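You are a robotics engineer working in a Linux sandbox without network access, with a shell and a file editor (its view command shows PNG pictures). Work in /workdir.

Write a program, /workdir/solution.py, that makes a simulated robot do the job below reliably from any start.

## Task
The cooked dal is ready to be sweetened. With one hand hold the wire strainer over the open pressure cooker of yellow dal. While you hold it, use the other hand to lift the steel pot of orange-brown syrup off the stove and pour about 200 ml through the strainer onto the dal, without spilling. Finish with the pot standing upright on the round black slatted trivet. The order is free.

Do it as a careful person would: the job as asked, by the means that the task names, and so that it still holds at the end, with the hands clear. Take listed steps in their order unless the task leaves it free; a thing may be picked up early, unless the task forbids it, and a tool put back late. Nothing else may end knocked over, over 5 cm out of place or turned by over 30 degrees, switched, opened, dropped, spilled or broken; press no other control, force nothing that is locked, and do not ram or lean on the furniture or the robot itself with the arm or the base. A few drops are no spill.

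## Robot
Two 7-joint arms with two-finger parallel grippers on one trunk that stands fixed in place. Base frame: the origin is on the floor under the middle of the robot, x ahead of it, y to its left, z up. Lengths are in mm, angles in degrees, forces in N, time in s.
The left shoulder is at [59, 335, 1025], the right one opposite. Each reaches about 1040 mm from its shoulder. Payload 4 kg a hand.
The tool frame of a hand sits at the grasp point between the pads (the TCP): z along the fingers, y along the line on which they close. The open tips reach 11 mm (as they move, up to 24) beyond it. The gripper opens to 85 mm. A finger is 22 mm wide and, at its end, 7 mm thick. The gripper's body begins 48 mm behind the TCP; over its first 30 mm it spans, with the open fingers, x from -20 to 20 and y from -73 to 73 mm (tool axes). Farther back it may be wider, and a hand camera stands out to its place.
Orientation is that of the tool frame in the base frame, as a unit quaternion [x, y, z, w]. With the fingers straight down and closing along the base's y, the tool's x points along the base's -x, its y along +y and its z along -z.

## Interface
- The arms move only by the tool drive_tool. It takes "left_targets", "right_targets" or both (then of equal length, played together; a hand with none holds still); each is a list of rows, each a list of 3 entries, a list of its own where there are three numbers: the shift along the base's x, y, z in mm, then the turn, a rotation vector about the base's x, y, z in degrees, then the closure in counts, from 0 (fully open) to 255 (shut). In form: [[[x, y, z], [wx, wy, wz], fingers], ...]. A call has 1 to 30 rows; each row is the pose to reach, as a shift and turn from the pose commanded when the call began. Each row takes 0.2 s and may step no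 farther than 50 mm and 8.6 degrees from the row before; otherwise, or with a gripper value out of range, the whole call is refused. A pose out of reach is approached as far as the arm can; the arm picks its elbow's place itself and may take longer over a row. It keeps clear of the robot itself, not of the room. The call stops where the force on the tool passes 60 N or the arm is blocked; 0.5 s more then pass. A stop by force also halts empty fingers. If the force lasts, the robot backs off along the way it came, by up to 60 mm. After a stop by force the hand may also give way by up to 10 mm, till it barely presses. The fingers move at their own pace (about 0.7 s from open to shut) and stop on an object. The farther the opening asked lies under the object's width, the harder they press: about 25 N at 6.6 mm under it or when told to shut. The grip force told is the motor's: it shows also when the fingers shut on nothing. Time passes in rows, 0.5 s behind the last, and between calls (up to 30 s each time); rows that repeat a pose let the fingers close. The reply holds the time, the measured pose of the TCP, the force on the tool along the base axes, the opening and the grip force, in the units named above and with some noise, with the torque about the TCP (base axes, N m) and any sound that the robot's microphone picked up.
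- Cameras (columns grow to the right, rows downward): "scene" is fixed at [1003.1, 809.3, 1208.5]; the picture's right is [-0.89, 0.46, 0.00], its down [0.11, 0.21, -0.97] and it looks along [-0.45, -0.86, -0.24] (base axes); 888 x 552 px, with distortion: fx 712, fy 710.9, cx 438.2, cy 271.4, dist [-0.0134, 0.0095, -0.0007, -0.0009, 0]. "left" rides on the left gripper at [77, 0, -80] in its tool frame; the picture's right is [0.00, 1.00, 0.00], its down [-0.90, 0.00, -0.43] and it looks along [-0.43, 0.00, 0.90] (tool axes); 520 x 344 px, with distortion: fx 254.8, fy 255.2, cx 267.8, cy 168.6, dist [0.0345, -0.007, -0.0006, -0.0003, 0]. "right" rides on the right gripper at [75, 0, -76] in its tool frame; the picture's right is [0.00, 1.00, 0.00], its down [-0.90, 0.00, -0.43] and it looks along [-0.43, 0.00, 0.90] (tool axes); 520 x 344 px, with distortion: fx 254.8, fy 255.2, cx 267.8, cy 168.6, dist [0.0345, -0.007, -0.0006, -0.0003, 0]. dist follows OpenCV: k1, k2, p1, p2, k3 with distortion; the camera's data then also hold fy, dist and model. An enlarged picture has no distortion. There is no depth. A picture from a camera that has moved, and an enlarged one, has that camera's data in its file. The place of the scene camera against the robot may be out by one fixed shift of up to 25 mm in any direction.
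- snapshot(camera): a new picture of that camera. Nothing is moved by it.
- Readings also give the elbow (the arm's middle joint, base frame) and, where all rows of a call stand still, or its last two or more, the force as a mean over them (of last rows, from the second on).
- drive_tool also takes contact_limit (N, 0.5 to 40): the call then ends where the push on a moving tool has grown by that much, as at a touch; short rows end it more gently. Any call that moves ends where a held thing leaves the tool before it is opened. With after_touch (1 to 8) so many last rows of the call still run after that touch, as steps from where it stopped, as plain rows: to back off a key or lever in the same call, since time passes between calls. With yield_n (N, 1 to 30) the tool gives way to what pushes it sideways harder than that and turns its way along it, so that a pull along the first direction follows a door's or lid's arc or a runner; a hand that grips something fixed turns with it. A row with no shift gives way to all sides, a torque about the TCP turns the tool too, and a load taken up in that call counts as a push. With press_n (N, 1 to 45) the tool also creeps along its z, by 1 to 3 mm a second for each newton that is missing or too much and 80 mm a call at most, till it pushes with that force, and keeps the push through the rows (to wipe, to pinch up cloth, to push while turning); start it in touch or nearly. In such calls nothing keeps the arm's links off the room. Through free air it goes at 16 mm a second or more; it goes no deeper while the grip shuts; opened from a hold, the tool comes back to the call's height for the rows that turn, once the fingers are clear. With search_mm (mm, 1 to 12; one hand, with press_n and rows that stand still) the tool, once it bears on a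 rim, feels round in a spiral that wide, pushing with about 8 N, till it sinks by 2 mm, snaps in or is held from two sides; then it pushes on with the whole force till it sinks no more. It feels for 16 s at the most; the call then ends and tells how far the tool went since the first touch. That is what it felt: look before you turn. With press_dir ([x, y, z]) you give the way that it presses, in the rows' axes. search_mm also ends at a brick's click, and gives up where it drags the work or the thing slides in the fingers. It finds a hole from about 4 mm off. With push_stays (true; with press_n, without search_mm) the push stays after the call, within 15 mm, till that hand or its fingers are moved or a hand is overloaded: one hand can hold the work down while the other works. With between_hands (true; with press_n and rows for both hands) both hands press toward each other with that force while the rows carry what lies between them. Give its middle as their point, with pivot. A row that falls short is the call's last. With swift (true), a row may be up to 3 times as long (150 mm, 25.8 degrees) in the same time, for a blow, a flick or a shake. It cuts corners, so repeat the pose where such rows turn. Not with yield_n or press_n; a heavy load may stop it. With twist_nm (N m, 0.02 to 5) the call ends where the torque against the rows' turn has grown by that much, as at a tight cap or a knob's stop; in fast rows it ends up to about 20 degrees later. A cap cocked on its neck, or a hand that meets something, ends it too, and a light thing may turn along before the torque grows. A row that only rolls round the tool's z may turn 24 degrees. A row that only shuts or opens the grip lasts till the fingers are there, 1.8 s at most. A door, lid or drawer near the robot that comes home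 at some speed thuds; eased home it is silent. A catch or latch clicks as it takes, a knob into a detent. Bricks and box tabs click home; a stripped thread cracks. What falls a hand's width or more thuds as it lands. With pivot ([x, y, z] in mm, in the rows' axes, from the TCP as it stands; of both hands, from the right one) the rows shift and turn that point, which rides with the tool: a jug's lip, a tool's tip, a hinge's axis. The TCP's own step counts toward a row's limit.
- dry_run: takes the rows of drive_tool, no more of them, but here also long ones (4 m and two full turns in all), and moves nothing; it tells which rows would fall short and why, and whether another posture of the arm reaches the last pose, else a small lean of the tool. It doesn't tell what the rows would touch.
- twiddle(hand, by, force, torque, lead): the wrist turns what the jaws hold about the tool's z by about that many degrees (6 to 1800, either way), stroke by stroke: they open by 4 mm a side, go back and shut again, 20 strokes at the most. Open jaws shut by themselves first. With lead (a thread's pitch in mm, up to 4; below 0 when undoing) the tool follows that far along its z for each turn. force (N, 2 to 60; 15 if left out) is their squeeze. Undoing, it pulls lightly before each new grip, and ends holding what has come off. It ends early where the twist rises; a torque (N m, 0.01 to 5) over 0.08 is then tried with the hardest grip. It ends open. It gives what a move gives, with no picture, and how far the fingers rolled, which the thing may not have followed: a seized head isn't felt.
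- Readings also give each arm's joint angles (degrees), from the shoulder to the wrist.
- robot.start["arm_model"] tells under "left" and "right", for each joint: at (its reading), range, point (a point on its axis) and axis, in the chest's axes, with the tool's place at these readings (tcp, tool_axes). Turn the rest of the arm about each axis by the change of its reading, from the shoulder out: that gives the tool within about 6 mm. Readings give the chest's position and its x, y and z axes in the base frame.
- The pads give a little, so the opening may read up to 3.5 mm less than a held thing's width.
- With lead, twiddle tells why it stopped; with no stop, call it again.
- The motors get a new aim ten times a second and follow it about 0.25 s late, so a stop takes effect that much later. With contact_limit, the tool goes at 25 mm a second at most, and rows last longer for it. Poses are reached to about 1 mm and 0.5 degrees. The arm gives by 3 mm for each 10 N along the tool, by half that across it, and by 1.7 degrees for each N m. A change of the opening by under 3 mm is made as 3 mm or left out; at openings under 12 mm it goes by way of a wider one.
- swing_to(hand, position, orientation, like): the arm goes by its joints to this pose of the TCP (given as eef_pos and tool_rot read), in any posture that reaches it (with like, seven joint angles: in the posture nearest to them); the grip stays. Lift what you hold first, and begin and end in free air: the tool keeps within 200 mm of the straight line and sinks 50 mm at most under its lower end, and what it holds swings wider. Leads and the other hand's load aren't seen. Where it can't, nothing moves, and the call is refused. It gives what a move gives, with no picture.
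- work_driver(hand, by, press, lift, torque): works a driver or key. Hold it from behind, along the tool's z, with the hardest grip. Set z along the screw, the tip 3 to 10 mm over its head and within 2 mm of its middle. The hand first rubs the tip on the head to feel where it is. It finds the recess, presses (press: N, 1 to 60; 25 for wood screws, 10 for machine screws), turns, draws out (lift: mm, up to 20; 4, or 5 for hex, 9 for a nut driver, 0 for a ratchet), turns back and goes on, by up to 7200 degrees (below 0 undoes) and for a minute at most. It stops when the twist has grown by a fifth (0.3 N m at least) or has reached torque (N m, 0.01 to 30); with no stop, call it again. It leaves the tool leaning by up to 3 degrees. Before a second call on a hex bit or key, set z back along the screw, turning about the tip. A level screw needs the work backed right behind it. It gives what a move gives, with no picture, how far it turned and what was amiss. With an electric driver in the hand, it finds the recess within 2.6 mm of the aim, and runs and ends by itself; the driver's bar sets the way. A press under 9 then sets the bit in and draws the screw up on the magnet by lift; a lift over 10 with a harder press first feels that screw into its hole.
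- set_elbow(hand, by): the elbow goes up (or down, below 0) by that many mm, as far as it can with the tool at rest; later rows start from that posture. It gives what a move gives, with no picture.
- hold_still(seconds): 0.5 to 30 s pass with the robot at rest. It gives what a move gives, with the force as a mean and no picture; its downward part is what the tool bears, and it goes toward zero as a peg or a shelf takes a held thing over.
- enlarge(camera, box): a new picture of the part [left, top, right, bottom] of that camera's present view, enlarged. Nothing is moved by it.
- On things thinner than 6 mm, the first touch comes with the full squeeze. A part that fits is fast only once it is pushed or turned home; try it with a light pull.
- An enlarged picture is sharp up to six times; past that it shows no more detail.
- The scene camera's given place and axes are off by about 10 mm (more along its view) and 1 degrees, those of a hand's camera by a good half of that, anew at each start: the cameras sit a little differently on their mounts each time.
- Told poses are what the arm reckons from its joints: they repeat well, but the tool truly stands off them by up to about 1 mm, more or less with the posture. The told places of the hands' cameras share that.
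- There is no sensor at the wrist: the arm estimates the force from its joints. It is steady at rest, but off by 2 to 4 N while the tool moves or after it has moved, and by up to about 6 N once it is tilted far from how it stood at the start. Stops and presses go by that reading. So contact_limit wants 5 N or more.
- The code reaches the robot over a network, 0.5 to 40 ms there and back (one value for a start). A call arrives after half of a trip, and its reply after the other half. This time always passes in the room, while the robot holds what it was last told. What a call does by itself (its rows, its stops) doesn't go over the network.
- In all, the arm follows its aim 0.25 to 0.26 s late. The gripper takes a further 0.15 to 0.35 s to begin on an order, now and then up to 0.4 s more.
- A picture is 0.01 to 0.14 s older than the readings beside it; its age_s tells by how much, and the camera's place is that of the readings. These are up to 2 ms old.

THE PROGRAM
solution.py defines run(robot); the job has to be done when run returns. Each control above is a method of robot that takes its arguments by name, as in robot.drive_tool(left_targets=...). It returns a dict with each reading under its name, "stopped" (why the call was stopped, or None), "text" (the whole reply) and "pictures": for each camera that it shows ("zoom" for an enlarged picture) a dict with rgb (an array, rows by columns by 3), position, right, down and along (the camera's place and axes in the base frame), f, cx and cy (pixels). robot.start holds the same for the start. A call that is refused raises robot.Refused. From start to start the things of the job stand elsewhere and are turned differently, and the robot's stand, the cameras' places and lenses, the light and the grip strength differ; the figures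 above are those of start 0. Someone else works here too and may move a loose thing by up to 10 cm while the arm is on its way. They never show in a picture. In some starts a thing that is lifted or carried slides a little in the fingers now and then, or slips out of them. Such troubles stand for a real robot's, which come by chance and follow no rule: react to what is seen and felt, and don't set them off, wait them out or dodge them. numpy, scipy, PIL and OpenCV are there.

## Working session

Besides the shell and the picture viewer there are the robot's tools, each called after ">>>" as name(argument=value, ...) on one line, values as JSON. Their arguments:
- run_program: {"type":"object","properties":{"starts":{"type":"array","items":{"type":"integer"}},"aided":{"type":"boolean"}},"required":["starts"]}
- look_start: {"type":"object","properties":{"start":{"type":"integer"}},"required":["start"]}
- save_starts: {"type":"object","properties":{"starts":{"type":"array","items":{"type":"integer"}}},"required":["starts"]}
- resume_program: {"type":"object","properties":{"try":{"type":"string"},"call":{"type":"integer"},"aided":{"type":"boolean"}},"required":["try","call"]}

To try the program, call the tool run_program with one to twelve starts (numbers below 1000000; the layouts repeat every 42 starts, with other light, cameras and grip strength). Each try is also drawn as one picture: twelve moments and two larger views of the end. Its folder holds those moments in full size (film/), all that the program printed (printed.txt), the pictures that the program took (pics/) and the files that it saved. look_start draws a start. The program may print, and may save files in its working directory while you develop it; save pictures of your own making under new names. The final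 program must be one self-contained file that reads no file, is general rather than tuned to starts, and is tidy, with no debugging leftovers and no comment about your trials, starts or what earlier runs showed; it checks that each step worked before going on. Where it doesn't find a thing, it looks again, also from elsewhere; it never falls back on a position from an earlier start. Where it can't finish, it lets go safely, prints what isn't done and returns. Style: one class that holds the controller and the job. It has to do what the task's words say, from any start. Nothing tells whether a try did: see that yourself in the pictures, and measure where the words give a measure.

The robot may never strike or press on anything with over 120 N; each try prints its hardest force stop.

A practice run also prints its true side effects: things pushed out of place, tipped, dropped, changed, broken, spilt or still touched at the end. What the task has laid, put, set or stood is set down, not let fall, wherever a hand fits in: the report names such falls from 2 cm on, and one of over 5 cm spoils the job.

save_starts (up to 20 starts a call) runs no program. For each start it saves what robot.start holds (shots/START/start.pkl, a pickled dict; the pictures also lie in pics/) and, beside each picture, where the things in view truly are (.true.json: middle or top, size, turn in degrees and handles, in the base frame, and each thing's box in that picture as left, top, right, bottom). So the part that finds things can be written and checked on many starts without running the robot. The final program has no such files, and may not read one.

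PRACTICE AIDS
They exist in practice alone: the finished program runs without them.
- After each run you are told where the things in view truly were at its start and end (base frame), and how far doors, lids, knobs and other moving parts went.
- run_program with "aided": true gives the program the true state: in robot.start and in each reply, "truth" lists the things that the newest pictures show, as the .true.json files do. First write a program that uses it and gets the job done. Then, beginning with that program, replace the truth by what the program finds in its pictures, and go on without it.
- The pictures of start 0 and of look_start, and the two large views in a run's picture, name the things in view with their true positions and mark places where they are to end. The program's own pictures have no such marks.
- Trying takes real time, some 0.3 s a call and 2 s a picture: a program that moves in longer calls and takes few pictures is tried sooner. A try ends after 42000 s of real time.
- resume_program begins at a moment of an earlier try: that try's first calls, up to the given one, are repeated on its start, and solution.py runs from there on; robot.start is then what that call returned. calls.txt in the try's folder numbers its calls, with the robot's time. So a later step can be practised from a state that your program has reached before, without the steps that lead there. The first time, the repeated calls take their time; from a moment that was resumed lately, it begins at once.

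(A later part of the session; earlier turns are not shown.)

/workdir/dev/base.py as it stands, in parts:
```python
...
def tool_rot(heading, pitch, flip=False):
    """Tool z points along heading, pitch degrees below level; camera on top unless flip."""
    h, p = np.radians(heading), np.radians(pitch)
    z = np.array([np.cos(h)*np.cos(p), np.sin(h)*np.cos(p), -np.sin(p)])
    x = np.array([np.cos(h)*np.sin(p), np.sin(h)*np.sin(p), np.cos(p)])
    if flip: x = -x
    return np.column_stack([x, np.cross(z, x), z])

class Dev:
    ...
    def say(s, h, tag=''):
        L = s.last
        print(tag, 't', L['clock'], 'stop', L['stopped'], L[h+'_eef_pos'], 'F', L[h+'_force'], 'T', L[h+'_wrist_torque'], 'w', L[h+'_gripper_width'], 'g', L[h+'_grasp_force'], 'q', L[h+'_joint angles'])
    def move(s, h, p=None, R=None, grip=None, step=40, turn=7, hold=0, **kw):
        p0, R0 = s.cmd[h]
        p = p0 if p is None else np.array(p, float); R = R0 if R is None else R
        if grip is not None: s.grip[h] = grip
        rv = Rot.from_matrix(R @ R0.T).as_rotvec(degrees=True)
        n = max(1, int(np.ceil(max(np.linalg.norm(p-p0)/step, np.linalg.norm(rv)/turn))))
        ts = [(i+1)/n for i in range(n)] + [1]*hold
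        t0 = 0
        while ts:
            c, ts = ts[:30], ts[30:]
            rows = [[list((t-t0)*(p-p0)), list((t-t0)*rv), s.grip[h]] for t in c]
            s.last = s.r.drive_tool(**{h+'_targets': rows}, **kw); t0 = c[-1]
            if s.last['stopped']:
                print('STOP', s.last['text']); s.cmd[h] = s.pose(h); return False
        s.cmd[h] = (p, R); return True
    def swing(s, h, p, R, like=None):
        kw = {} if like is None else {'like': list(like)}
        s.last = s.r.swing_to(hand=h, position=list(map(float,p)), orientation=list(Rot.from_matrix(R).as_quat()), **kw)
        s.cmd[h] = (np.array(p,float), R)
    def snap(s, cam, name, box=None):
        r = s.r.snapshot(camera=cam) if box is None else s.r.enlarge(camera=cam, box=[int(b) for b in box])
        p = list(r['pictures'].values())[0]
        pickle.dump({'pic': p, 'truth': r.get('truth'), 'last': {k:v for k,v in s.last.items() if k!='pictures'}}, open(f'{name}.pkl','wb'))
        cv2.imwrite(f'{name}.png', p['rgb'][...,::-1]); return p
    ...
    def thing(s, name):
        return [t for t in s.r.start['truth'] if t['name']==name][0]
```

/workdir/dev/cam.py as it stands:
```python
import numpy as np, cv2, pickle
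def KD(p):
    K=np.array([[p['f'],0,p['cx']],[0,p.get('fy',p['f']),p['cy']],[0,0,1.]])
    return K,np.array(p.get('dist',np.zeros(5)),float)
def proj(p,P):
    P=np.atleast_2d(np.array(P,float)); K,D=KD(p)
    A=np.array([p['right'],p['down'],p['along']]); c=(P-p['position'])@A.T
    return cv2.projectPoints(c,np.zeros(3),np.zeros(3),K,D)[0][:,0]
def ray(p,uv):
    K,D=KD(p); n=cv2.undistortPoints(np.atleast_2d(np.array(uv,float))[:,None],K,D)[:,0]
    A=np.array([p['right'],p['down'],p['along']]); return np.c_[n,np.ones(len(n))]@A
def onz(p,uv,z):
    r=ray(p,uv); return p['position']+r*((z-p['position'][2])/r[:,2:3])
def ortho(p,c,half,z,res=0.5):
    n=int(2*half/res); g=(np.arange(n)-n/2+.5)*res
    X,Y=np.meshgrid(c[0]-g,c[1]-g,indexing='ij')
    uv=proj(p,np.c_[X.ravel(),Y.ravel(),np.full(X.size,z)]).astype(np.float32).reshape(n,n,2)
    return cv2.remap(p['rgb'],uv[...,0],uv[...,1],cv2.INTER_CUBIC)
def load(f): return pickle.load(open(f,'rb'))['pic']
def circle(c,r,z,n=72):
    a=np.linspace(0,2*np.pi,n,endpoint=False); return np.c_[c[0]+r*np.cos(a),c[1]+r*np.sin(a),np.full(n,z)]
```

View /workdir/dev/o.png

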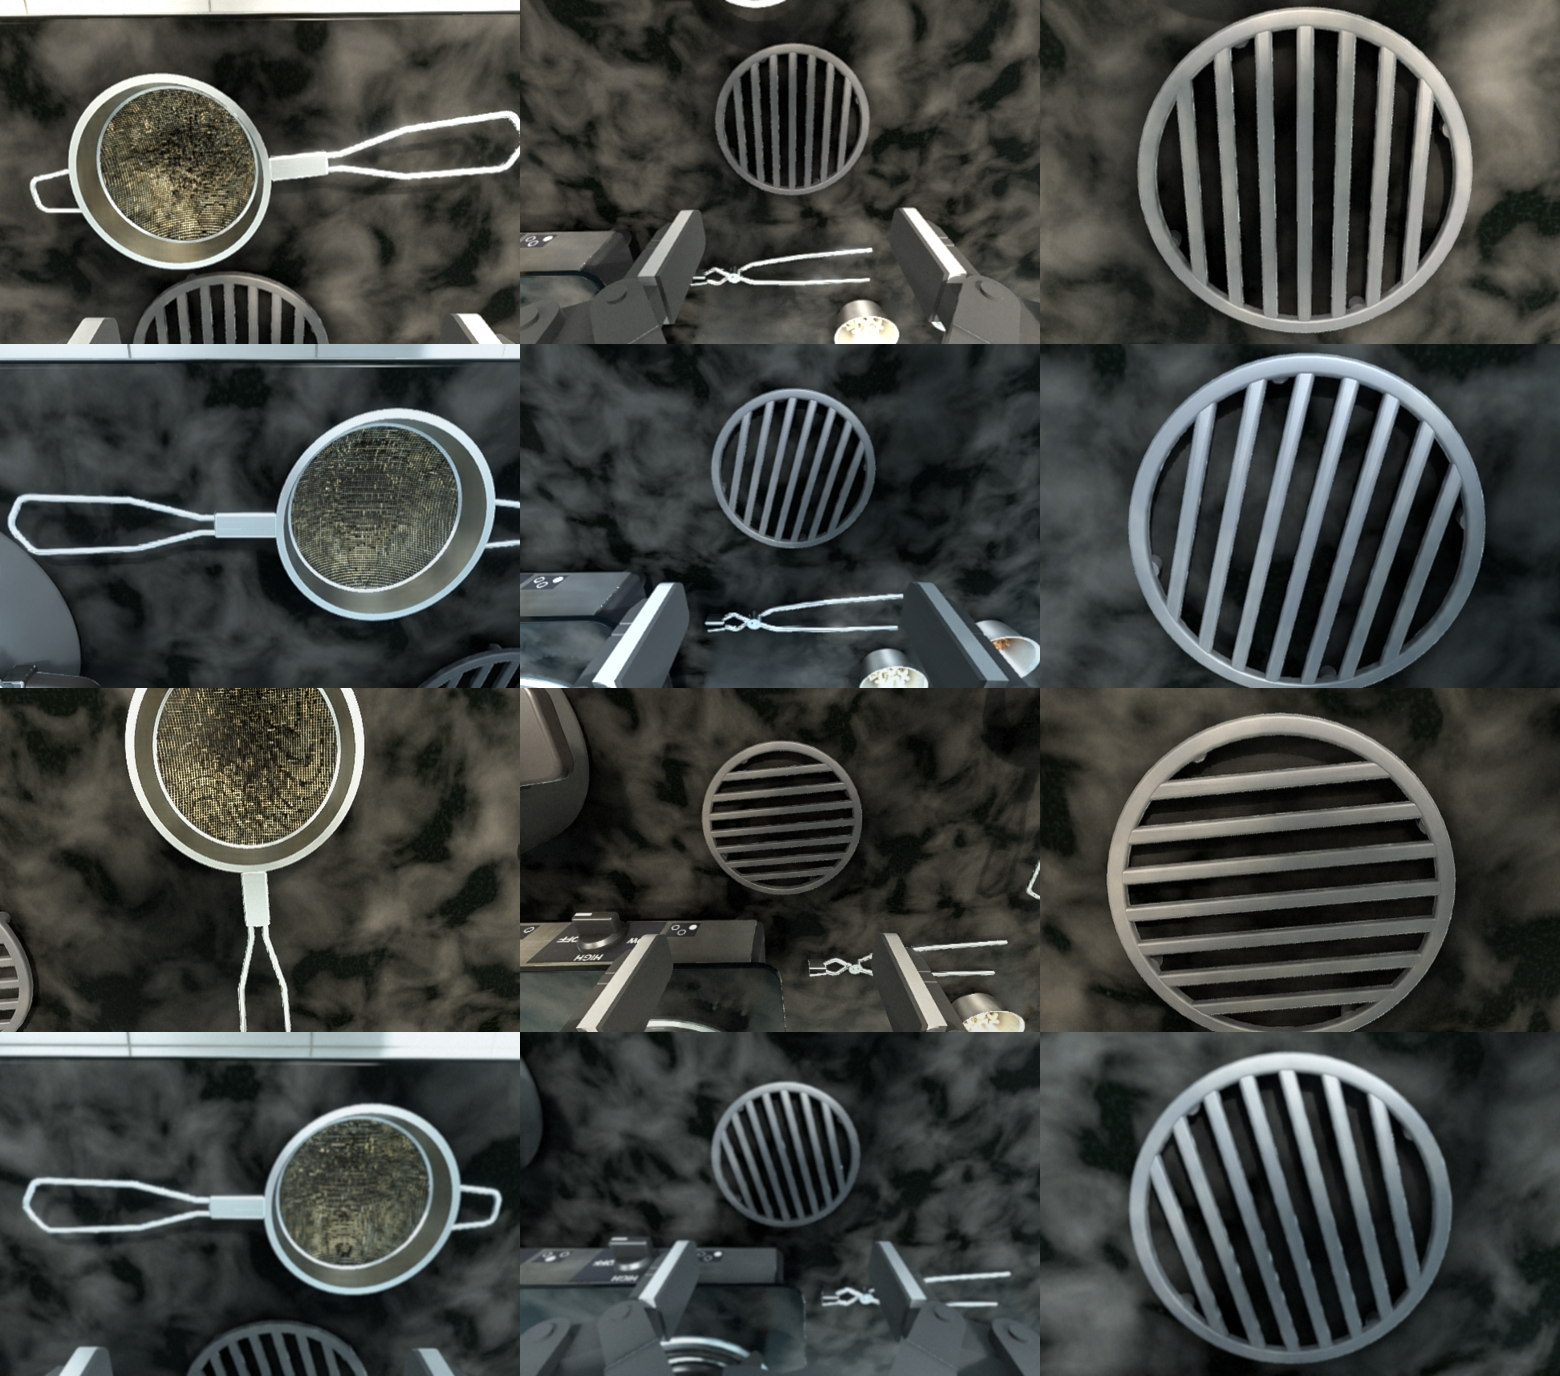

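```bash
cd /workdir; cat > dev/a4.py <<'E'
import sys,json,glob; sys.path.insert(0,'dev')
from cam import *
def rect(p,c,yaw,z,hx,hy,res):
    gx=np.arange(-hx,hx,res); gy=np.arange(hy,-hy,-res); X,Y=np.meshgrid(gx,gy); a=np.radians(yaw)
    P=np.c_[c[0]+X.ravel()*np.cos(a)-Y.ravel()*np.sin(a),c[1]+X.ravel()*np.sin(a)+Y.ravel()*np.cos(a),np.full(X.size,z)]
    uv=proj(p,P).astype(np.float32).reshape(*X.shape,2); im=cv2.remap(p['rgb'],uv[...,0],uv[...,1],cv2.INTER_CUBIC)
    for x in range(-hx//20*20,hx,20):
        for y in range(-hy//20*20,hy,20): cv2.circle(im,(int((x+hx)/res),int((hy-y)/res)),2 if x or y else 4,(255,0,0),-1)
    return im
o=[]
for s in (2,7):
    d=pickle.load(open(f'runs/006_start{s}/strz.pkl','rb')); t=[t for t in d['truth'] if t['name']=='wire strainer'][0]
    o.append(rect(d['pic'],t['centre'],t['yaw'],848,160,64,0.32))
r=[]
for s in (2,6):
    st=pickle.load(open(f'shots/{s}/start.pkl','rb')); t=[t for t in json.load(open(f'shots/{s}/pics/000_right.true.json'))['things'] if t['name']=='pressure cooker'][0]
    r.append(rect(st['pictures']['right'],t['centre'],t['yaw'],915,250,150,1.0))
cv2.imwrite('dev/o.png',np.vstack(o+[np.hstack(r)])[...,::-1])
E
python3 dev/a4.py
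```

```text
(no output)
```

View /workdir/dev/o.png

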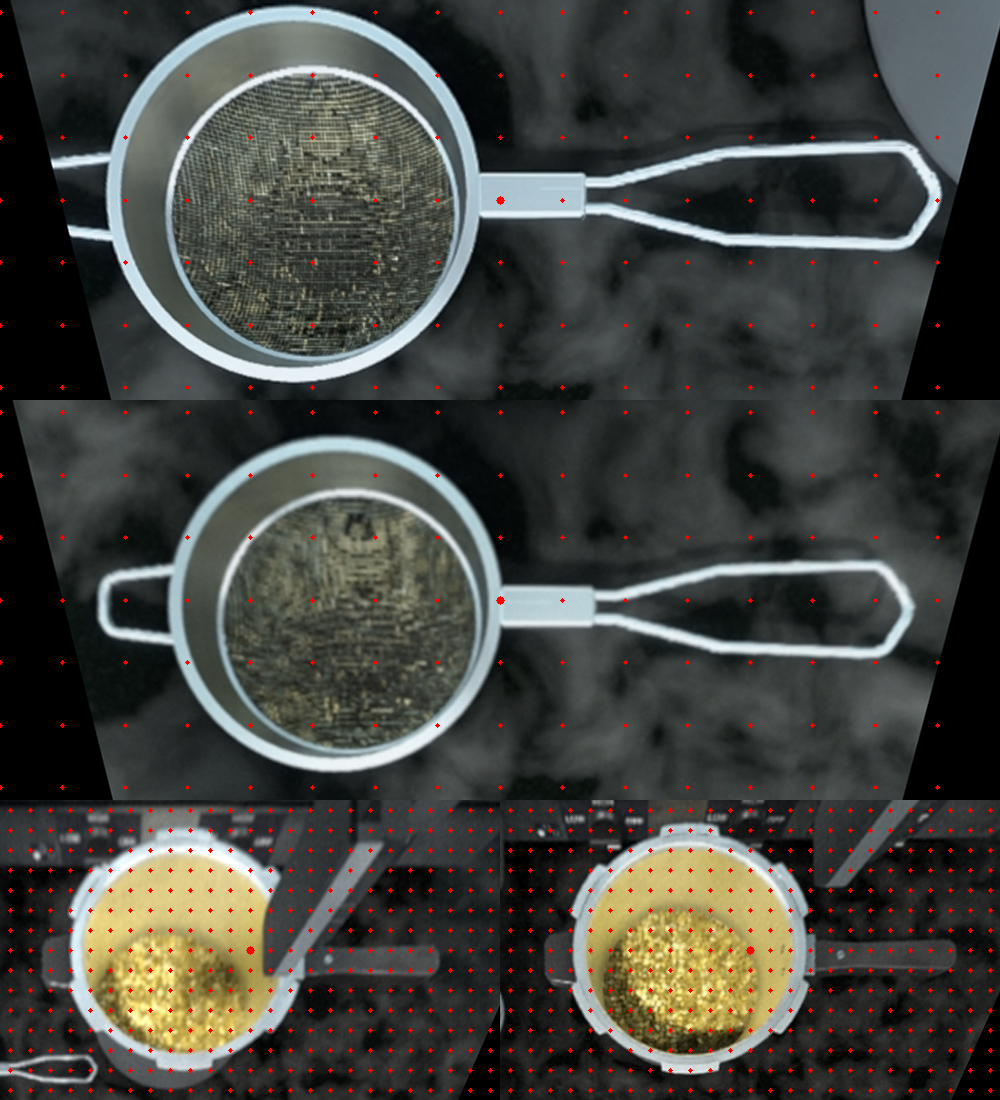

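```bash
cd /workdir; cat > dev/kin.py <<'E'
import numpy as np, pickle
from scipy.spatial.transform import Rotation as Rot
def fk(m,q,chest=np.array([0,0,1024.8])):
    R=np.eye(3); t=np.zeros(3); pts=[]; axs=[]
    for a,p,at,x in zip(m['axis'],m['point'],m['at'],q):
        a=np.array(a);p=np.array(p); pts.append(R@p+t+chest); axs.append(R@a)
        r=Rot.from_rotvec(a/np.linalg.norm(a)*np.radians(x-at)).as_matrix()
        t=t+R@(p-r@p); R=R@r
    return R@np.array(m['tcp'])+t+chest, R@np.array(m['tool_axes']).T, np.array(pts), np.array(axs)
if __name__=='__main__':
    m=pickle.load(open('shots/0/start.pkl','rb'))['arm_model']['right']
    for q in ([27.6,62.3,27.5,19.8,-28.7,65.2,-82.9],[24.3,67.8,27.8,4.3,-28.7,75.2,-87.4],[30.5,51.3,28.2,32.2,-27.8,65.0,-79.9]):
        p,R,pts,_=fk(m,q); print(p.round(1),R[:,2].round(3),np.linalg.norm(pts[5]-pts[1]),np.linalg.norm(p-pts[5]))
E
python3 dev/kin.py
```

```text
[ 846.8   16.9 1015.2] [ 0.518  0.243 -0.82 ] 724.8901404308878 309.5000611782602
[ 847.    15.5 1018.5] [ 0.496  0.232 -0.837] 734.745550696706 309.5000606298984
[ 805.1   -2.9 1080.2] [ 0.517  0.241 -0.821] 707.6837956385189 309.50006159609745
```

```bash
cd /workdir; cat > dev/e5.py <<'E'
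def Rz(a): return Rot.from_euler('z',a,degrees=True).as_matrix()
def Ry(a): return Rot.from_euler('y',a,degrees=True).as_matrix()
def dirv(a): return np.array([np.cos(np.radians(a)),np.sin(np.radians(a)),0])
def grip_pose(c, top, heading, phi, dep):
    f=np.radians(phi); out=-dirv(heading); up=np.array([0,0,1.])
    u=-np.cos(f)*out-np.sin(f)*up; n=-np.sin(f)*out+np.cos(f)*up
    E=np.array([c[0],c[1],top-1])+90*out
    w=18.5*np.sin(f)-4*np.cos(f)+1.5
    return E+u*(dep-24)+n*w/2, tool_rot(heading,phi)@Rz(90), u
def run(robot):
    d = Dev(robot)
    def tr(*names):
        r=robot.snapshot(camera='scene'); print('   ',[(t['name'],t['centre'],t['yaw'],t['tilt'],t['foot_top_z']) for t in r['truth'] if t['name'] in names])
    def zoom(name,P,half=150):
        s=robot.start['pictures']['scene']; v=np.array(P)-s['position']; z=v@s['along']; u=s['cx']+s['f']*(v@s['right'])/z; w=s['cy']+s['f']*(v@s['down'])/z; h=half*s['f']/z
        d.snap('scene',name,[u-h*1.3,w-h*.8,u+h*1.3,w+h*.8])
    st=d.thing('wire strainer'); ck=d.thing('pressure cooker'); c=d.thing('steel pot')['centre']
    ring=np.array(st['centre'])-58*dirv(st['yaw']); ring[2]=847
    bowl=np.array(ck['centre'])-64*dirv(ck['yaw']); bowl[2]=0
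    G=ring+152*dirv(st['yaw']); R=tool_rot(st['yaw']+180,70); G=G-6*R[:,2]
    d.swing('left',G+[0,0,120],R); d.move('left',grip=75,hold=3)
    d.move('left',G,step=15,hold=2); d.move('left',grip=255,hold=6); d.say('left','shut'); d.snap('left','l0')
    d.move('left',G+[0,0,140],step=15,hold=2); tr('wire strainer'); d.snap('left','l1')
    a=120-st['yaw']; a=(a+180)%360-180
    H=bowl+[0,0,940]; Gh=H+Rz(a)@(G-ring)
    d.move('left',Gh+[0,0,50],Rz(a)@R,step=25,turn=5); d.move('left',Gh,step=15,hold=2); d.say('left','hold'); tr('wire strainer')
    hd=np.degrees(np.arctan2(c[1]+335,c[0]-59))
    p,Rr,u=grip_pose(c,1019,hd,55,34)
    d.move('right',[400,-300,1230]); d.swing('right',p-70*u,Rr); d.move('right',grip=90,hold=3)
    d.move('right',p,step=15,hold=3); d.move('right',grip=255,hold=6); d.say('right','shut')
    top=np.array([c[0],c[1],1019.]); loc=Rz(-hd)@(p-top); Rl=Rz(-hd)@Rr
    def put(cen,head,tilt,**kw):
        M=Rz(head)@Ry(tilt); return d.move('right',cen+M@loc,M@Rl,**kw)
    put(top+[0,0,25]-5*dirv(hd),hd,-4,step=4,hold=3); d.say('right','lift'); tr('steel pot'); d.snap('right','r0')
    put(top+[0,0,50]-70*dirv(hd),hd,-2,step=10,hold=3); tr('steel pot')
    ph=55; lip=bowl-15*dirv(ph)+[0,0,1010]
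    put(lip-90*dirv(ph)+[0,0,55],ph,0,step=12,turn=2,hold=3); d.say('right','over'); tr('steel pot'); d.snap('right','r1'); zoom('s1',lip)
    def tilt(t,z,**kw):
        M=Rz(ph)@Ry(t); put(lip+[0,0,z]-M@[90,0,0],ph,t,**kw)
    tilt(18,12,step=5,turn=1.5,hold=3)
    for t in range(20,42,2):
        tilt(t,-(t-24)*1.2,turn=.5,hold=1); d.last=robot.hold_still(seconds=3); d.say('right',f'tilt{t}'); d.say('left'); d.snap('right',f'rt{t}'); zoom(f'st{t}',lip,120)
    tr('steel pot','wire strainer')
    d.last=robot.hold_still(seconds=10); d.snap('right','rt99'); zoom('st99',lip,120)
    tilt(18,12,step=5,turn=2); tilt(0,55,step=8,turn=2,hold=3); d.snap('right','r2'); zoom('s2',lip)
    tr('steel pot','wire strainer')
E
cat dev/base.py dev/e5.py > solution.py
```

```text
(no output)
```

>>> run_program(starts=[0], aided=true)

```text
start 0: the program ran to its end; ended at 147 s after 80 calls; force stops 0; side effects: spilled 284 ml or g; strainer was pushed out of place; syrup pot is still touched; something was spilt; picture: runs/007_start0/film.png
truly, at the start (base frame, mm): wire strainer middle [507.0, 272.0, 824.0], turned -95.0 degrees; steel pot middle [919.0, 50.0, 982.0], turned -90.0 degrees; pressure cooker middle [585.0, -170.0, 858.0], turned 97.0 degrees; trivet middle [695.0, 188.0, 808.0], turned -85.0 degrees
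truly, at the end (base frame, mm): wire strainer middle [471.0, 170.0, 813.0], turned -111.0 degrees; steel pot middle [526.0, -321.0, 968.0], turned -53.0 degrees; pressure cooker middle [585.0, -170.0, 858.0], turned 97.0 degrees; trivet middle [695.0, 188.0, 808.0], turned -85.0 degrees; rear burner knob middle [770.0, -175.0, 855.0], turned to 0.0 degrees (shut 0.0, open 170.0); left burner knob middle [770.0, -10.0, 855.0], turned to 0.0 degrees (shut 0.0, open 170.0); burner head middle [919.0, 50.0, 918.0], turned -90.0 degrees; pan support middle [921.0, 47.0, 924.0], turned -80.0 degrees
truly, parts that move: left burner knob turns from 0 (shut) to 170 (open) degrees: 0 at the start, 0 to 0 on the way, 0 at the end; tongs arm turns from 0 (shut) to 32 (open) degrees: 9 at the start, 9 to 9 on the way, 9 at the end; rear burner knob turns from 0 (shut) to 170 (open) degrees: 0 at the start, 0 to 0 on the way, 0 at the end; right burner knob turns from 0 (shut) to 170 (open) degrees: 0 at the start, 0 to 0 on the way, 0 at the end
.8 q [-11.2, 14.4, 1.3, 84.5, -9.8, 77.5, -20.6]
 t 93.6 stop None [515.8, -99.7, 945.5] F [-0.2, -1.6, -0.9] T [0.24, 0.01, 0.02] w 0.0 g 20.5 q [52.9, 35.7, 22.1, 80.9, -27.0, 49.4, 38.1]
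tilt28 t 98.8 stop None [497.9, -369.8, 1081.3] F [0.5, -1.4, 0.1] T [0.17, -0.07, -0.08] w 3.9 g 21.9 q [-9.2, 15.0, 1.3, 82.9, -7.3, 79.0, -23.6]
 t 98.8 stop None [515.8, -99.8, 945.5] F [-0.2, -1.6, -0.9] T [0.25, 0.02, 0.01] w 0.0 g 19.8 q [52.9, 35.7, 22.1, 80.9, -27.0, 49.4, 38.1]
tilt30 t 104.0 stop None [499.4, -367.1, 1082.9] F [0.3, -0.8, -0.3] T [0.17, -0.17, 0.03] w 3.9 g 21.9 q [-7.6, 15.9, 1.2, 81.2, -5.5, 80.7, -25.6]
 t 104.0 stop None [515.8, -99.8, 945.4] F [-0.2, -1.6, -0.9] T [0.25, -0.01, 0.02] w 0.0 g 19.9 q [52.9, 35.7, 22.1, 80.9, -27.0, 49.4, 38.1]
tilt32 t 109.1 stop None [501.5, -364.4, 1086.4] F [0.2, -1.8, 0.7] T [0.42, -0.1, 0.1] w 3.9 g 22.4 q [-5.9, 16.5, 1.2, 79.5, -3.3, 82.2, -27.6]
 t 109.1 stop None [515.8, -99.8, 945.5] F [-0.2, -1.6, -0.9] T [0.24, 0.01, 0.02] w 0.0 g 20.1 q [52.9, 35.7, 22.1, 80.9, -27.0, 49.4, 38.1]
tilt34 t 114.5 stop None [502.6, -362.5, 1088.5] F [1.3, -1.1, 0.0] T [0.32, -0.04, 0.17] w 3.9 g 22.0 q [-4.6, 17.4, 1.1, 77.7, -1.8, 84.1, -29.0]
 t 114.5 stop None [515.8, -99.8, 945.5] F [-0.1, -1.5, -1.0] T [0.23, 0.02, 0.0] w 0.0 g 20.3 q [52.9, 35.7, 22.1, 80.9, -27.0, 49.4, 38.1]
tilt36 t 119.7 stop None [504.3, -359.7, 1091.1] F [1.1, -0.1, -1.9] T [0.04, -0.12, 0.0] w 3.9 g 21.8 q [-2.9, 18.3, 1.2, 76.0, 0.0, 85.8, -31.0]
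 t 119.7 stop None [515.8, -99.8, 945.5] F [-0.2, -1.5, -0.8] T [0.25, 0.01, 0.01] w 0.0 g 20.5 q [52.9, 35.7, 22.1, 80.9, -27.0, 49.4, 38.1]
tilt38 t 125.0 stop None [506.6, -356.6, 1093.4] F [2.1, -0.4, -2.8] T [0.09, 0.05, -0.11] w 3.9 g 21.6 q [-1.4, 19.3, 1.3, 74.1, 1.6, 87.7, -32.6]
 t 125.0 stop None [515.8, -99.8, 945.5] F [-0.2, -1.5, -0.9] T [0.25, 0.0, 0.01] w 0.0 g 20.2 q [52.9, 35.7, 22.1, 80.9, -27.0, 49.4, 38.1]
tilt40 t 130.2 stop None [508.8, -353.6, 1095.6] F [3.2, -0.6, -1.8] T [0.05, 0.29, -0.13] w 3.9 g 21.8 q [0.4, 20.6, 1.4, 72.0, 3.5, 89.8, -34.4]
 t 130.2 stop None [515.8, -99.8, 945.5] F [-0.5, -1.5, -0.8] T [0.24, -0.05, 0.02] w 0.0 g 20.1 q [52.9, 35.7, 22.1, 80.9, -27.0, 49.4, 38.1]
    [('wire strainer', [471.0, 170.0, 813.0], -111.0, 14, [754.0, 873.0]), ('steel pot', [523.0, -324.0, 984.0], -49.0, 47, [876.0, 1093.0])]
    [('wire strainer', [471.0, 170.0, 813.0], -111.0, 14, [754.0, 873.0]), ('steel pot', [526.0, -321.0, 968.0], -53.0, 29, [881.0, 1055.0])]
```

```bash
cd /workdir; d=$(ls -d runs/* | tail -1); echo $d; sed 's/stop None//' $d/printed.txt | cut -c1-200 | grep -v '^ t '; python3 -c "
import cv2,numpy as np
D='$d/'
L=lambda n: cv2.resize(cv2.imread(D+n+'.png'),(420,278),interpolation=cv2.INTER_AREA)
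N=[['l1','r1','s1','r2'],['rt22','rt26','rt30','rt36'],['st22','st26','st30','st36'],['rt40','rt99','st40','st99']]
cv2.imwrite('dev/o.png',np.vstack([np.hstack([L(n) for n in r]) for r in N]))"
```

```text
runs/007_start0
shut t 19.4  [498.8, 176.5, 852.7] F [-1.6, 0.3, 1.6] T [-0.07, -0.08, -0.19] w 30.4 g 24.7 q [67.4, 55.5, 67.7, 93.7, -33.4, 64.8, -80.5]
STOP clock: 22.0
left_eef_pos: [498.5, 176.4, 993.3]
left_tool_rot: [0.726, 0.665, 0.129, -0.115]
left_force: [-1.5, -2.1, -0.1]
left_wrist_torque: [0.35, -0.17, -0.01]
left_gripper_width: 7.5
left_grasp_force: 1.6
left_joint angles: [69.3, 45.3, 75.1, 82.5, -23.7, 81.7, -82.5]
left_elbow: [176.0, 50.0, 1317.1]
right_eef_pos: [352.2, -131.7, 1210.5]
right_tool_rot: [0.0, 1.0, -0.001, 0.0]
right_force: [-0.5, -0.9, -0.6]
right_wrist_torque: [0.08, -0.02, -0.03]
right_gripper_width: 85.3
right_grasp_force: 0.0
right_joint angles: [30.7, 6.7, -3.9, 69.1, 0.5, 104.3, 145.5]
right_elbow: [105.0, -310.2, 1443.0]
left joints allow a turn about the tool's z of: [300.0, -120.0]
chest position: [-0.1, -0.1, 1024.8]
chest axes: [[1.0, 0.0, 0.0], [0.0, 1.0, 0.0], [0.0, 0.0, 1.0]]
stopped in row 11 (left hand): the held thing left the tool; the commanded pose is now the measured one
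    [('wire strainer', [472.0, 170.0, 815.0], -110.0, 12, [761.0, 870.0])]
hold t 30.1  [515.8, -99.8, 945.5] F [-2.0, -0.3, -0.1] T [0.04, -0.22, -0.06] w 0.0 g 20.5 q [52.3, 35.6, 21.0, 80.9, -26.1, 49.1, 37.5]
    [('wire strainer', [471.0, 170.0, 813.0], -111.0, 14, [754.0, 873.0])]
shut t 53.1  [846.0, 17.1, 1013.7] F [-3.4, -2.9, 3.6] T [0.09, 0.47, 0.02] w 15.1 g 24.8 q [25.9, 63.0, 16.9, 17.2, -17.3, 66.2, -86.6]
lift t 55.4  [844.5, 16.5, 1022.0] F [-0.8, -1.0, -3.8] T [-0.13, 0.61, -0.26] w 14.0 g 24.9 q [27.5, 57.4, 16.4, 30.1, -17.3, 56.1, -84.5]
    [('steel pot', [918.0, 51.0, 984.0], -88.0, 2, [943.0, 1024.0])]
    [('steel pot', [851.0, 25.0, 996.0], -84.0, 19, [925.0, 1068.0])]
over t 68.7  [487.8, -383.3, 1061.6] F [1.3, 1.0, 2.8] T [0.11, -0.02, -0.21] w 6.0 g 24.4 q [-30.1, 12.3, 2.5, 100.8, -39.2, 69.8, 12.3]
    [('steel pot', [519.0, -331.0, 976.0], -52.0, 32, [884.0, 1067.0])]
tilt20 t 77.7  [492.7, -376.6, 1070.0] F [-0.1, -2.0, 3.8] T [0.52, -0.3, 0.02] w 9.6 g 24.6 q [-15.8, 12.7, 1.5, 89.7, -16.2, 73.0, -13.6]
tilt22 t 83.1  [493.9, -375.2, 1071.9] F [0.5, 0.7, 0.3] T [0.35, -0.26, 0.08] w 9.6 g 24.9 q [-14.4, 13.4, 1.4, 88.0, -14.2, 74.5, -15.7]
tilt24 t 88.2  [495.1, -373.3, 1075.0] F [1.9, 1.1, -0.2] T [0.21, -0.05, 0.06] w 8.8 g 24.7 q [-12.6, 13.7, 1.3, 86.6, -11.8, 75.6, -18.4]
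tilt26 t 93.6  [496.6, -371.6, 1078.7] F [1.3, -0.2, 0.6] T [0.28, -0.01, 0.08] w 7.5 g 24.8 q [-11.2, 14.4, 1.3, 84.5, -9.8, 77.5, -20.6]
tilt28 t 98.8  [497.9, -369.8, 1081.3] F [0.5, -1.4, 0.1] T [0.17, -0.07, -0.08] w 3.9 g 21.9 q [-9.2, 15.0, 1.3, 82.9, -7.3, 79.0, -23.6]
tilt30 t 104.0  [499.4, -367.1, 1082.9] F [0.3, -0.8, -0.3] T [0.17, -0.17, 0.03] w 3.9 g 21.9 q [-7.6, 15.9, 1.2, 81.2, -5.5, 80.7, -25.6]
tilt32 t 109.1  [501.5, -364.4, 1086.4] F [0.2, -1.8, 0.7] T [0.42, -0.1, 0.1] w 3.9 g 22.4 q [-5.9, 16.5, 1.2, 79.5, -3.3, 82.2, -27.6]
tilt34 t 114.5  [502.6, -362.5, 1088.5] F [1.3, -1.1, 0.0] T [0.32, -0.04, 0.17] w 3.9 g 22.0 q [-4.6, 17.4, 1.1, 77.7, -1.8, 84.1, -29.0]
tilt36 t 119.7  [504.3, -359.7, 1091.1] F [1.1, -0.1, -1.9] T [0.04, -0.12, 0.0] w 3.9 g 21.8 q [-2.9, 18.3, 1.2, 76.0, 0.0, 85.8, -31.0]
tilt38 t 125.0  [506.6, -356.6, 1093.4] F [2.1, -0.4, -2.8] T [0.09, 0.05, -0.11] w 3.9 g 21.6 q [-1.4, 19.3, 1.3, 74.1, 1.6, 87.7, -32.6]
tilt40 t 130.2  [508.8, -353.6, 1095.6] F [3.2, -0.6, -1.8] T [0.05, 0.29, -0.13] w 3.9 g 21.8 q [0.4, 20.6, 1.4, 72.0, 3.5, 89.8, -34.4]
    [('wire strainer', [471.0, 170.0, 813.0], -111.0, 14, [754.0, 873.0]), ('steel pot', [523.0, -324.0, 984.0], -49.0, 47, [876.0, 1093.0])]
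    [('wire strainer', [471.0, 170.0, 813.0], -111.0, 14, [754.0, 873.0]), ('steel pot', [526.0, -321.0, 968.0], -53.0, 29, [881.0, 1055.0])]
```

View /workdir/dev/o.png

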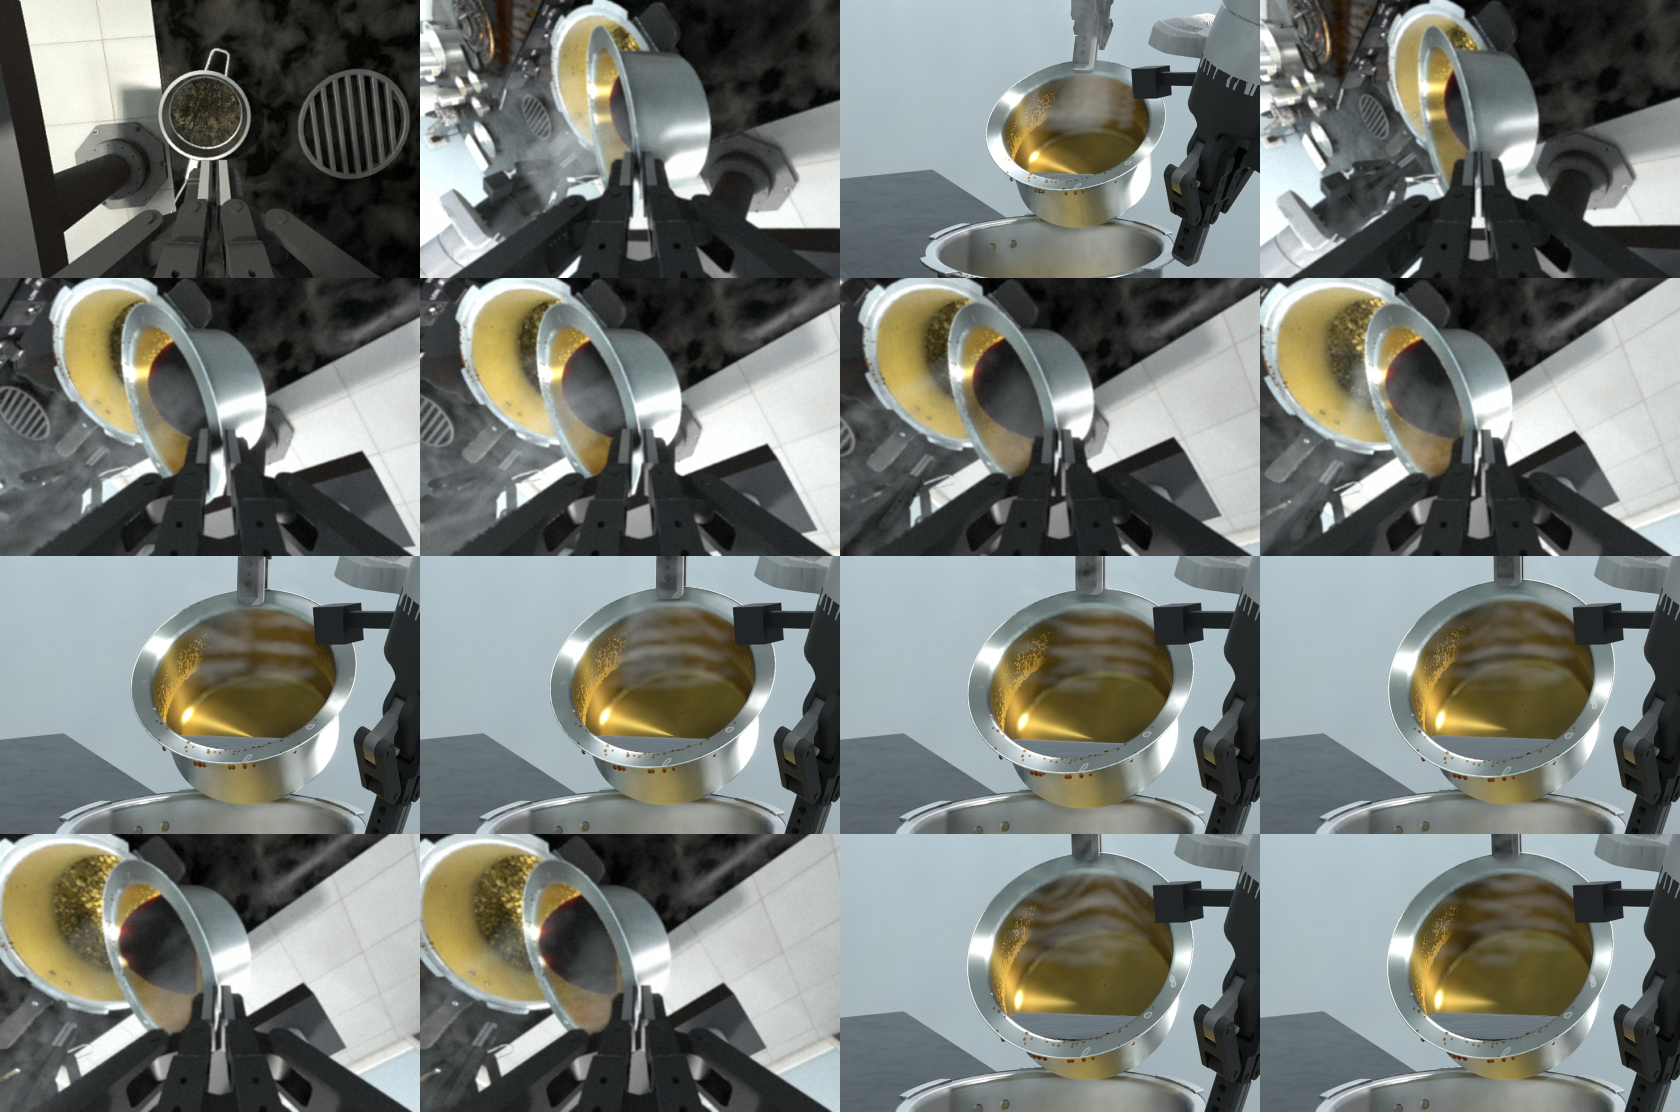

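```bash
cd /workdir; d=runs/007_start0; ls $d/film; head -16 $d/calls.txt | tr '\n' ';'; python3 -c "
import cv2,numpy as np,glob,sys,pickle
sys.path.insert(0,'dev')
from kin import *
m=pickle.load(open('shots/0/start.pkl','rb'))['arm_model']['right']
for q in ([25.9, 63.0, 16.9, 17.2, -17.3, 66.2, -86.6],[27.5, 57.4, 16.4, 30.1, -17.3, 56.1, -84.5]):
    p,R,pts,_=fk(m,q); print(p.round(1),np.degrees(np.arcsin(-R[2,2])),np.linalg.norm(pts[5]-pts[1]))
D='$d/'
L=lambda n: cv2.resize(cv2.imread(n),(520,344),interpolation=cv2.INTER_AREA)
f=sorted(glob.glob(D+'film/*'))
cv2.imwrite('dev/o.png',np.vstack([np.hstack([L(D+'l0.png'),L(D+'r0.png'),L(f[1])]),np.hstack([L(f[2]),L(f[4]),L(f[5])])]))"
```

```text
00_0s.png
01_19s.png
02_28s.png
03_53s.png
04_58s.png
05_69s.png
06_80s.png
07_90s.png
08_100s.png
09_125s.png
10_141s.png
11_147s.png
1 12.6 s swing_to;2 14.4 s drive_tool;3 16.9 s drive_tool;4 19.4 s drive_tool;5 19.5 s snapshot;6 22.0 s drive_tool;7 22.0 s snapshot;8 22.1 s snapshot;9 28.4 s drive_tool;10 30.1 s drive_tool;11 30.2 s snapshot;12 32.0 s drive_tool;13 45.8 s swing_to;14 47.7 s drive_tool;15 49.8 s drive_tool;16 53.1 s drive_tool;[ 846.5   16.7 1014. ] 55.68595809548446 727.3003445239805
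[ 844.    16.2 1022.1] 52.472858878120036 710.8842142057667
```

View /workdir/dev/o.png

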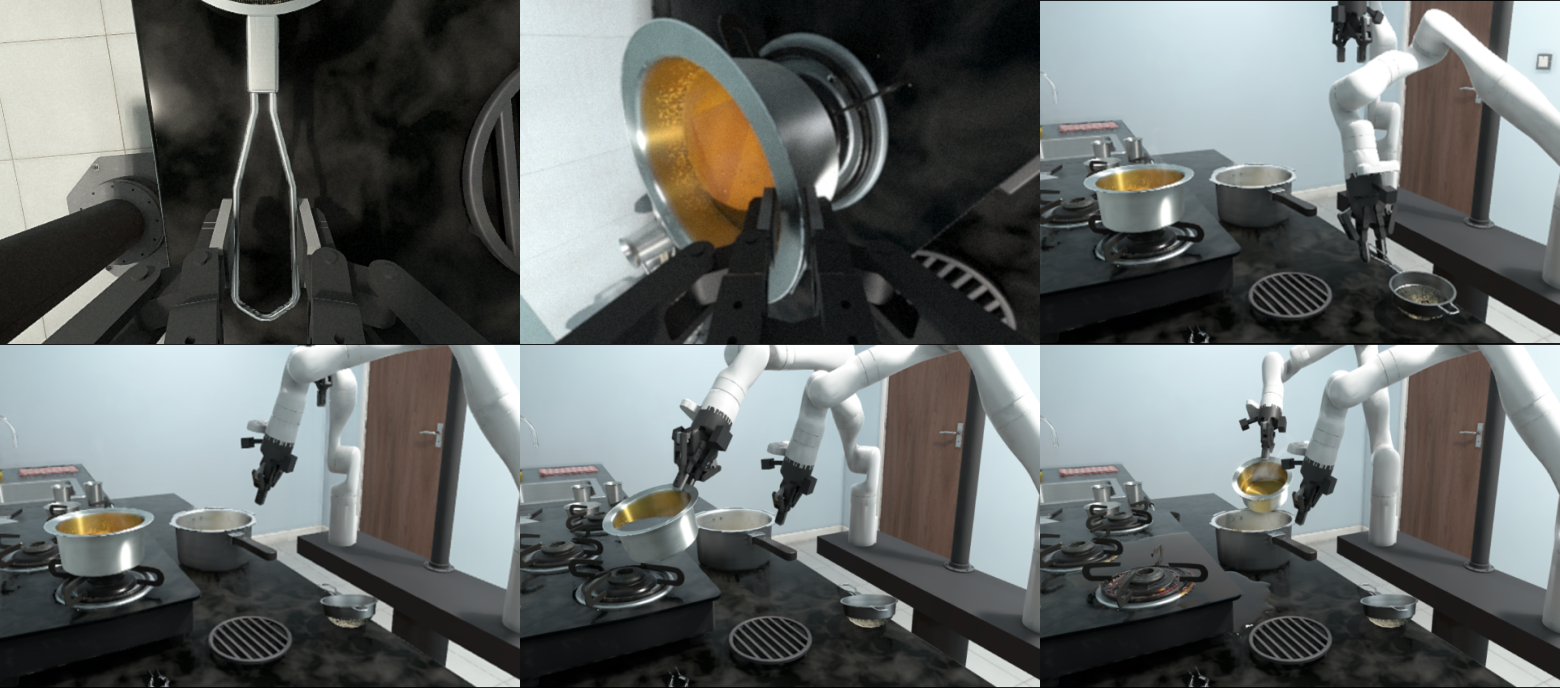

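```bash
cd /workdir; sed -n '1,10p' dev/e5.py > dev/geo.py; sed -i '$d' dev/geo.py; cat > dev/e6.py <<'E'
def run(robot):
    d = Dev(robot)
    def see(name,cam='scene'):
        r=robot.snapshot(camera=cam); return [t for t in r['truth'] if t['name']==name][0], r['pictures'][cam]['rgb']
    st=d.thing('wire strainer'); c=d.thing('steel pot')['centre']
    first=True
    for x,pitch in ((73,90),(80,75),(110,90),(150,90),(175,90)):
        ring=np.array(st['centre'])-58*dirv(st['yaw']); ring[2]=847
        G=ring+x*dirv(st['yaw']); R=tool_rot(st['yaw']+180,pitch); G=G-6*R[:,2]
        if first: d.swing('left',G+[0,0,70],R); first=False
        d.move('left',G+[0,0,70],R,grip=90,hold=2)
        d.move('left',G,step=15,hold=1); d.move('left',grip=255,hold=6); w0=d.last['left_gripper_width']
        d.move('left',G+[0,0,25],step=8,hold=15); t,_=see('wire strainer','left')
        print('strainer',x,pitch,'w',w0,d.last['left_gripper_width'],'g',d.last['left_grasp_force'],t['centre'],t['tilt'])
        d.move('left',G,step=8,hold=1); d.move('left',grip=90,hold=4); d.move('left',G+[0,0,70],step=15); st,_=see('wire strainer','left')
    d.move('left',G+[-50,50,250])
    hd=np.degrees(np.arctan2(c[1]+335,c[0]-59))
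    first=True; ims=[]
    for phi,dep in ((55,34),(60,39),(64,44),(68,48),(72,53),(72,57)):
        p,R,u=grip_pose(c,1019,hd,phi,dep)
        if first: d.swing('right',p-60*u,R); first=False
        else: d.move('right',p-45*u,R)
        d.move('right',grip=90,hold=3)
        d.move('right',p,step=15,hold=3)
        d.move('right',grip=255,hold=6); w0=d.last['right_gripper_width']; t0,_=see('steel pot','right')
        d.move('right',p+[0,0,25],step=4,hold=6); t1,b=see('steel pot','right'); z=d.last['right_eef_pos'][2]-p[2]
        d.move('right',p+[0,0,22],step=4,hold=25); d.move('right',p+[0,0,25],step=4,hold=25);  t2,b=see('steel pot','right'); ims.append(b)
        print('pot',phi,dep,'w',w0,d.last['right_gripper_width'],'g',d.last['right_grasp_force'],'dz',round(z,1),'J4',d.last['right_joint angles'][3],[(t['centre'][2],t['tilt']) for t in (t0,t1,t2)])
        d.move('right',p,step=4,hold=3)
        d.move('right',grip=90,hold=6)
        d.move('right',p-45*u,step=15,hold=3)
        c=see('steel pot','right')[0]['centre']
    cv2.imwrite('all.png',np.vstack([np.hstack(ims[i:i+3]) for i in (0,3)])[...,::-1])
E
cat dev/base.py dev/geo.py dev/e6.py > solution.py; sed -i "s/print('STOP', s.last\['text'\])/print('STOP', s.last['stopped'])/" solution.py dev/base.py; python3 -c "import solution"
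```

```text
(no output)
```

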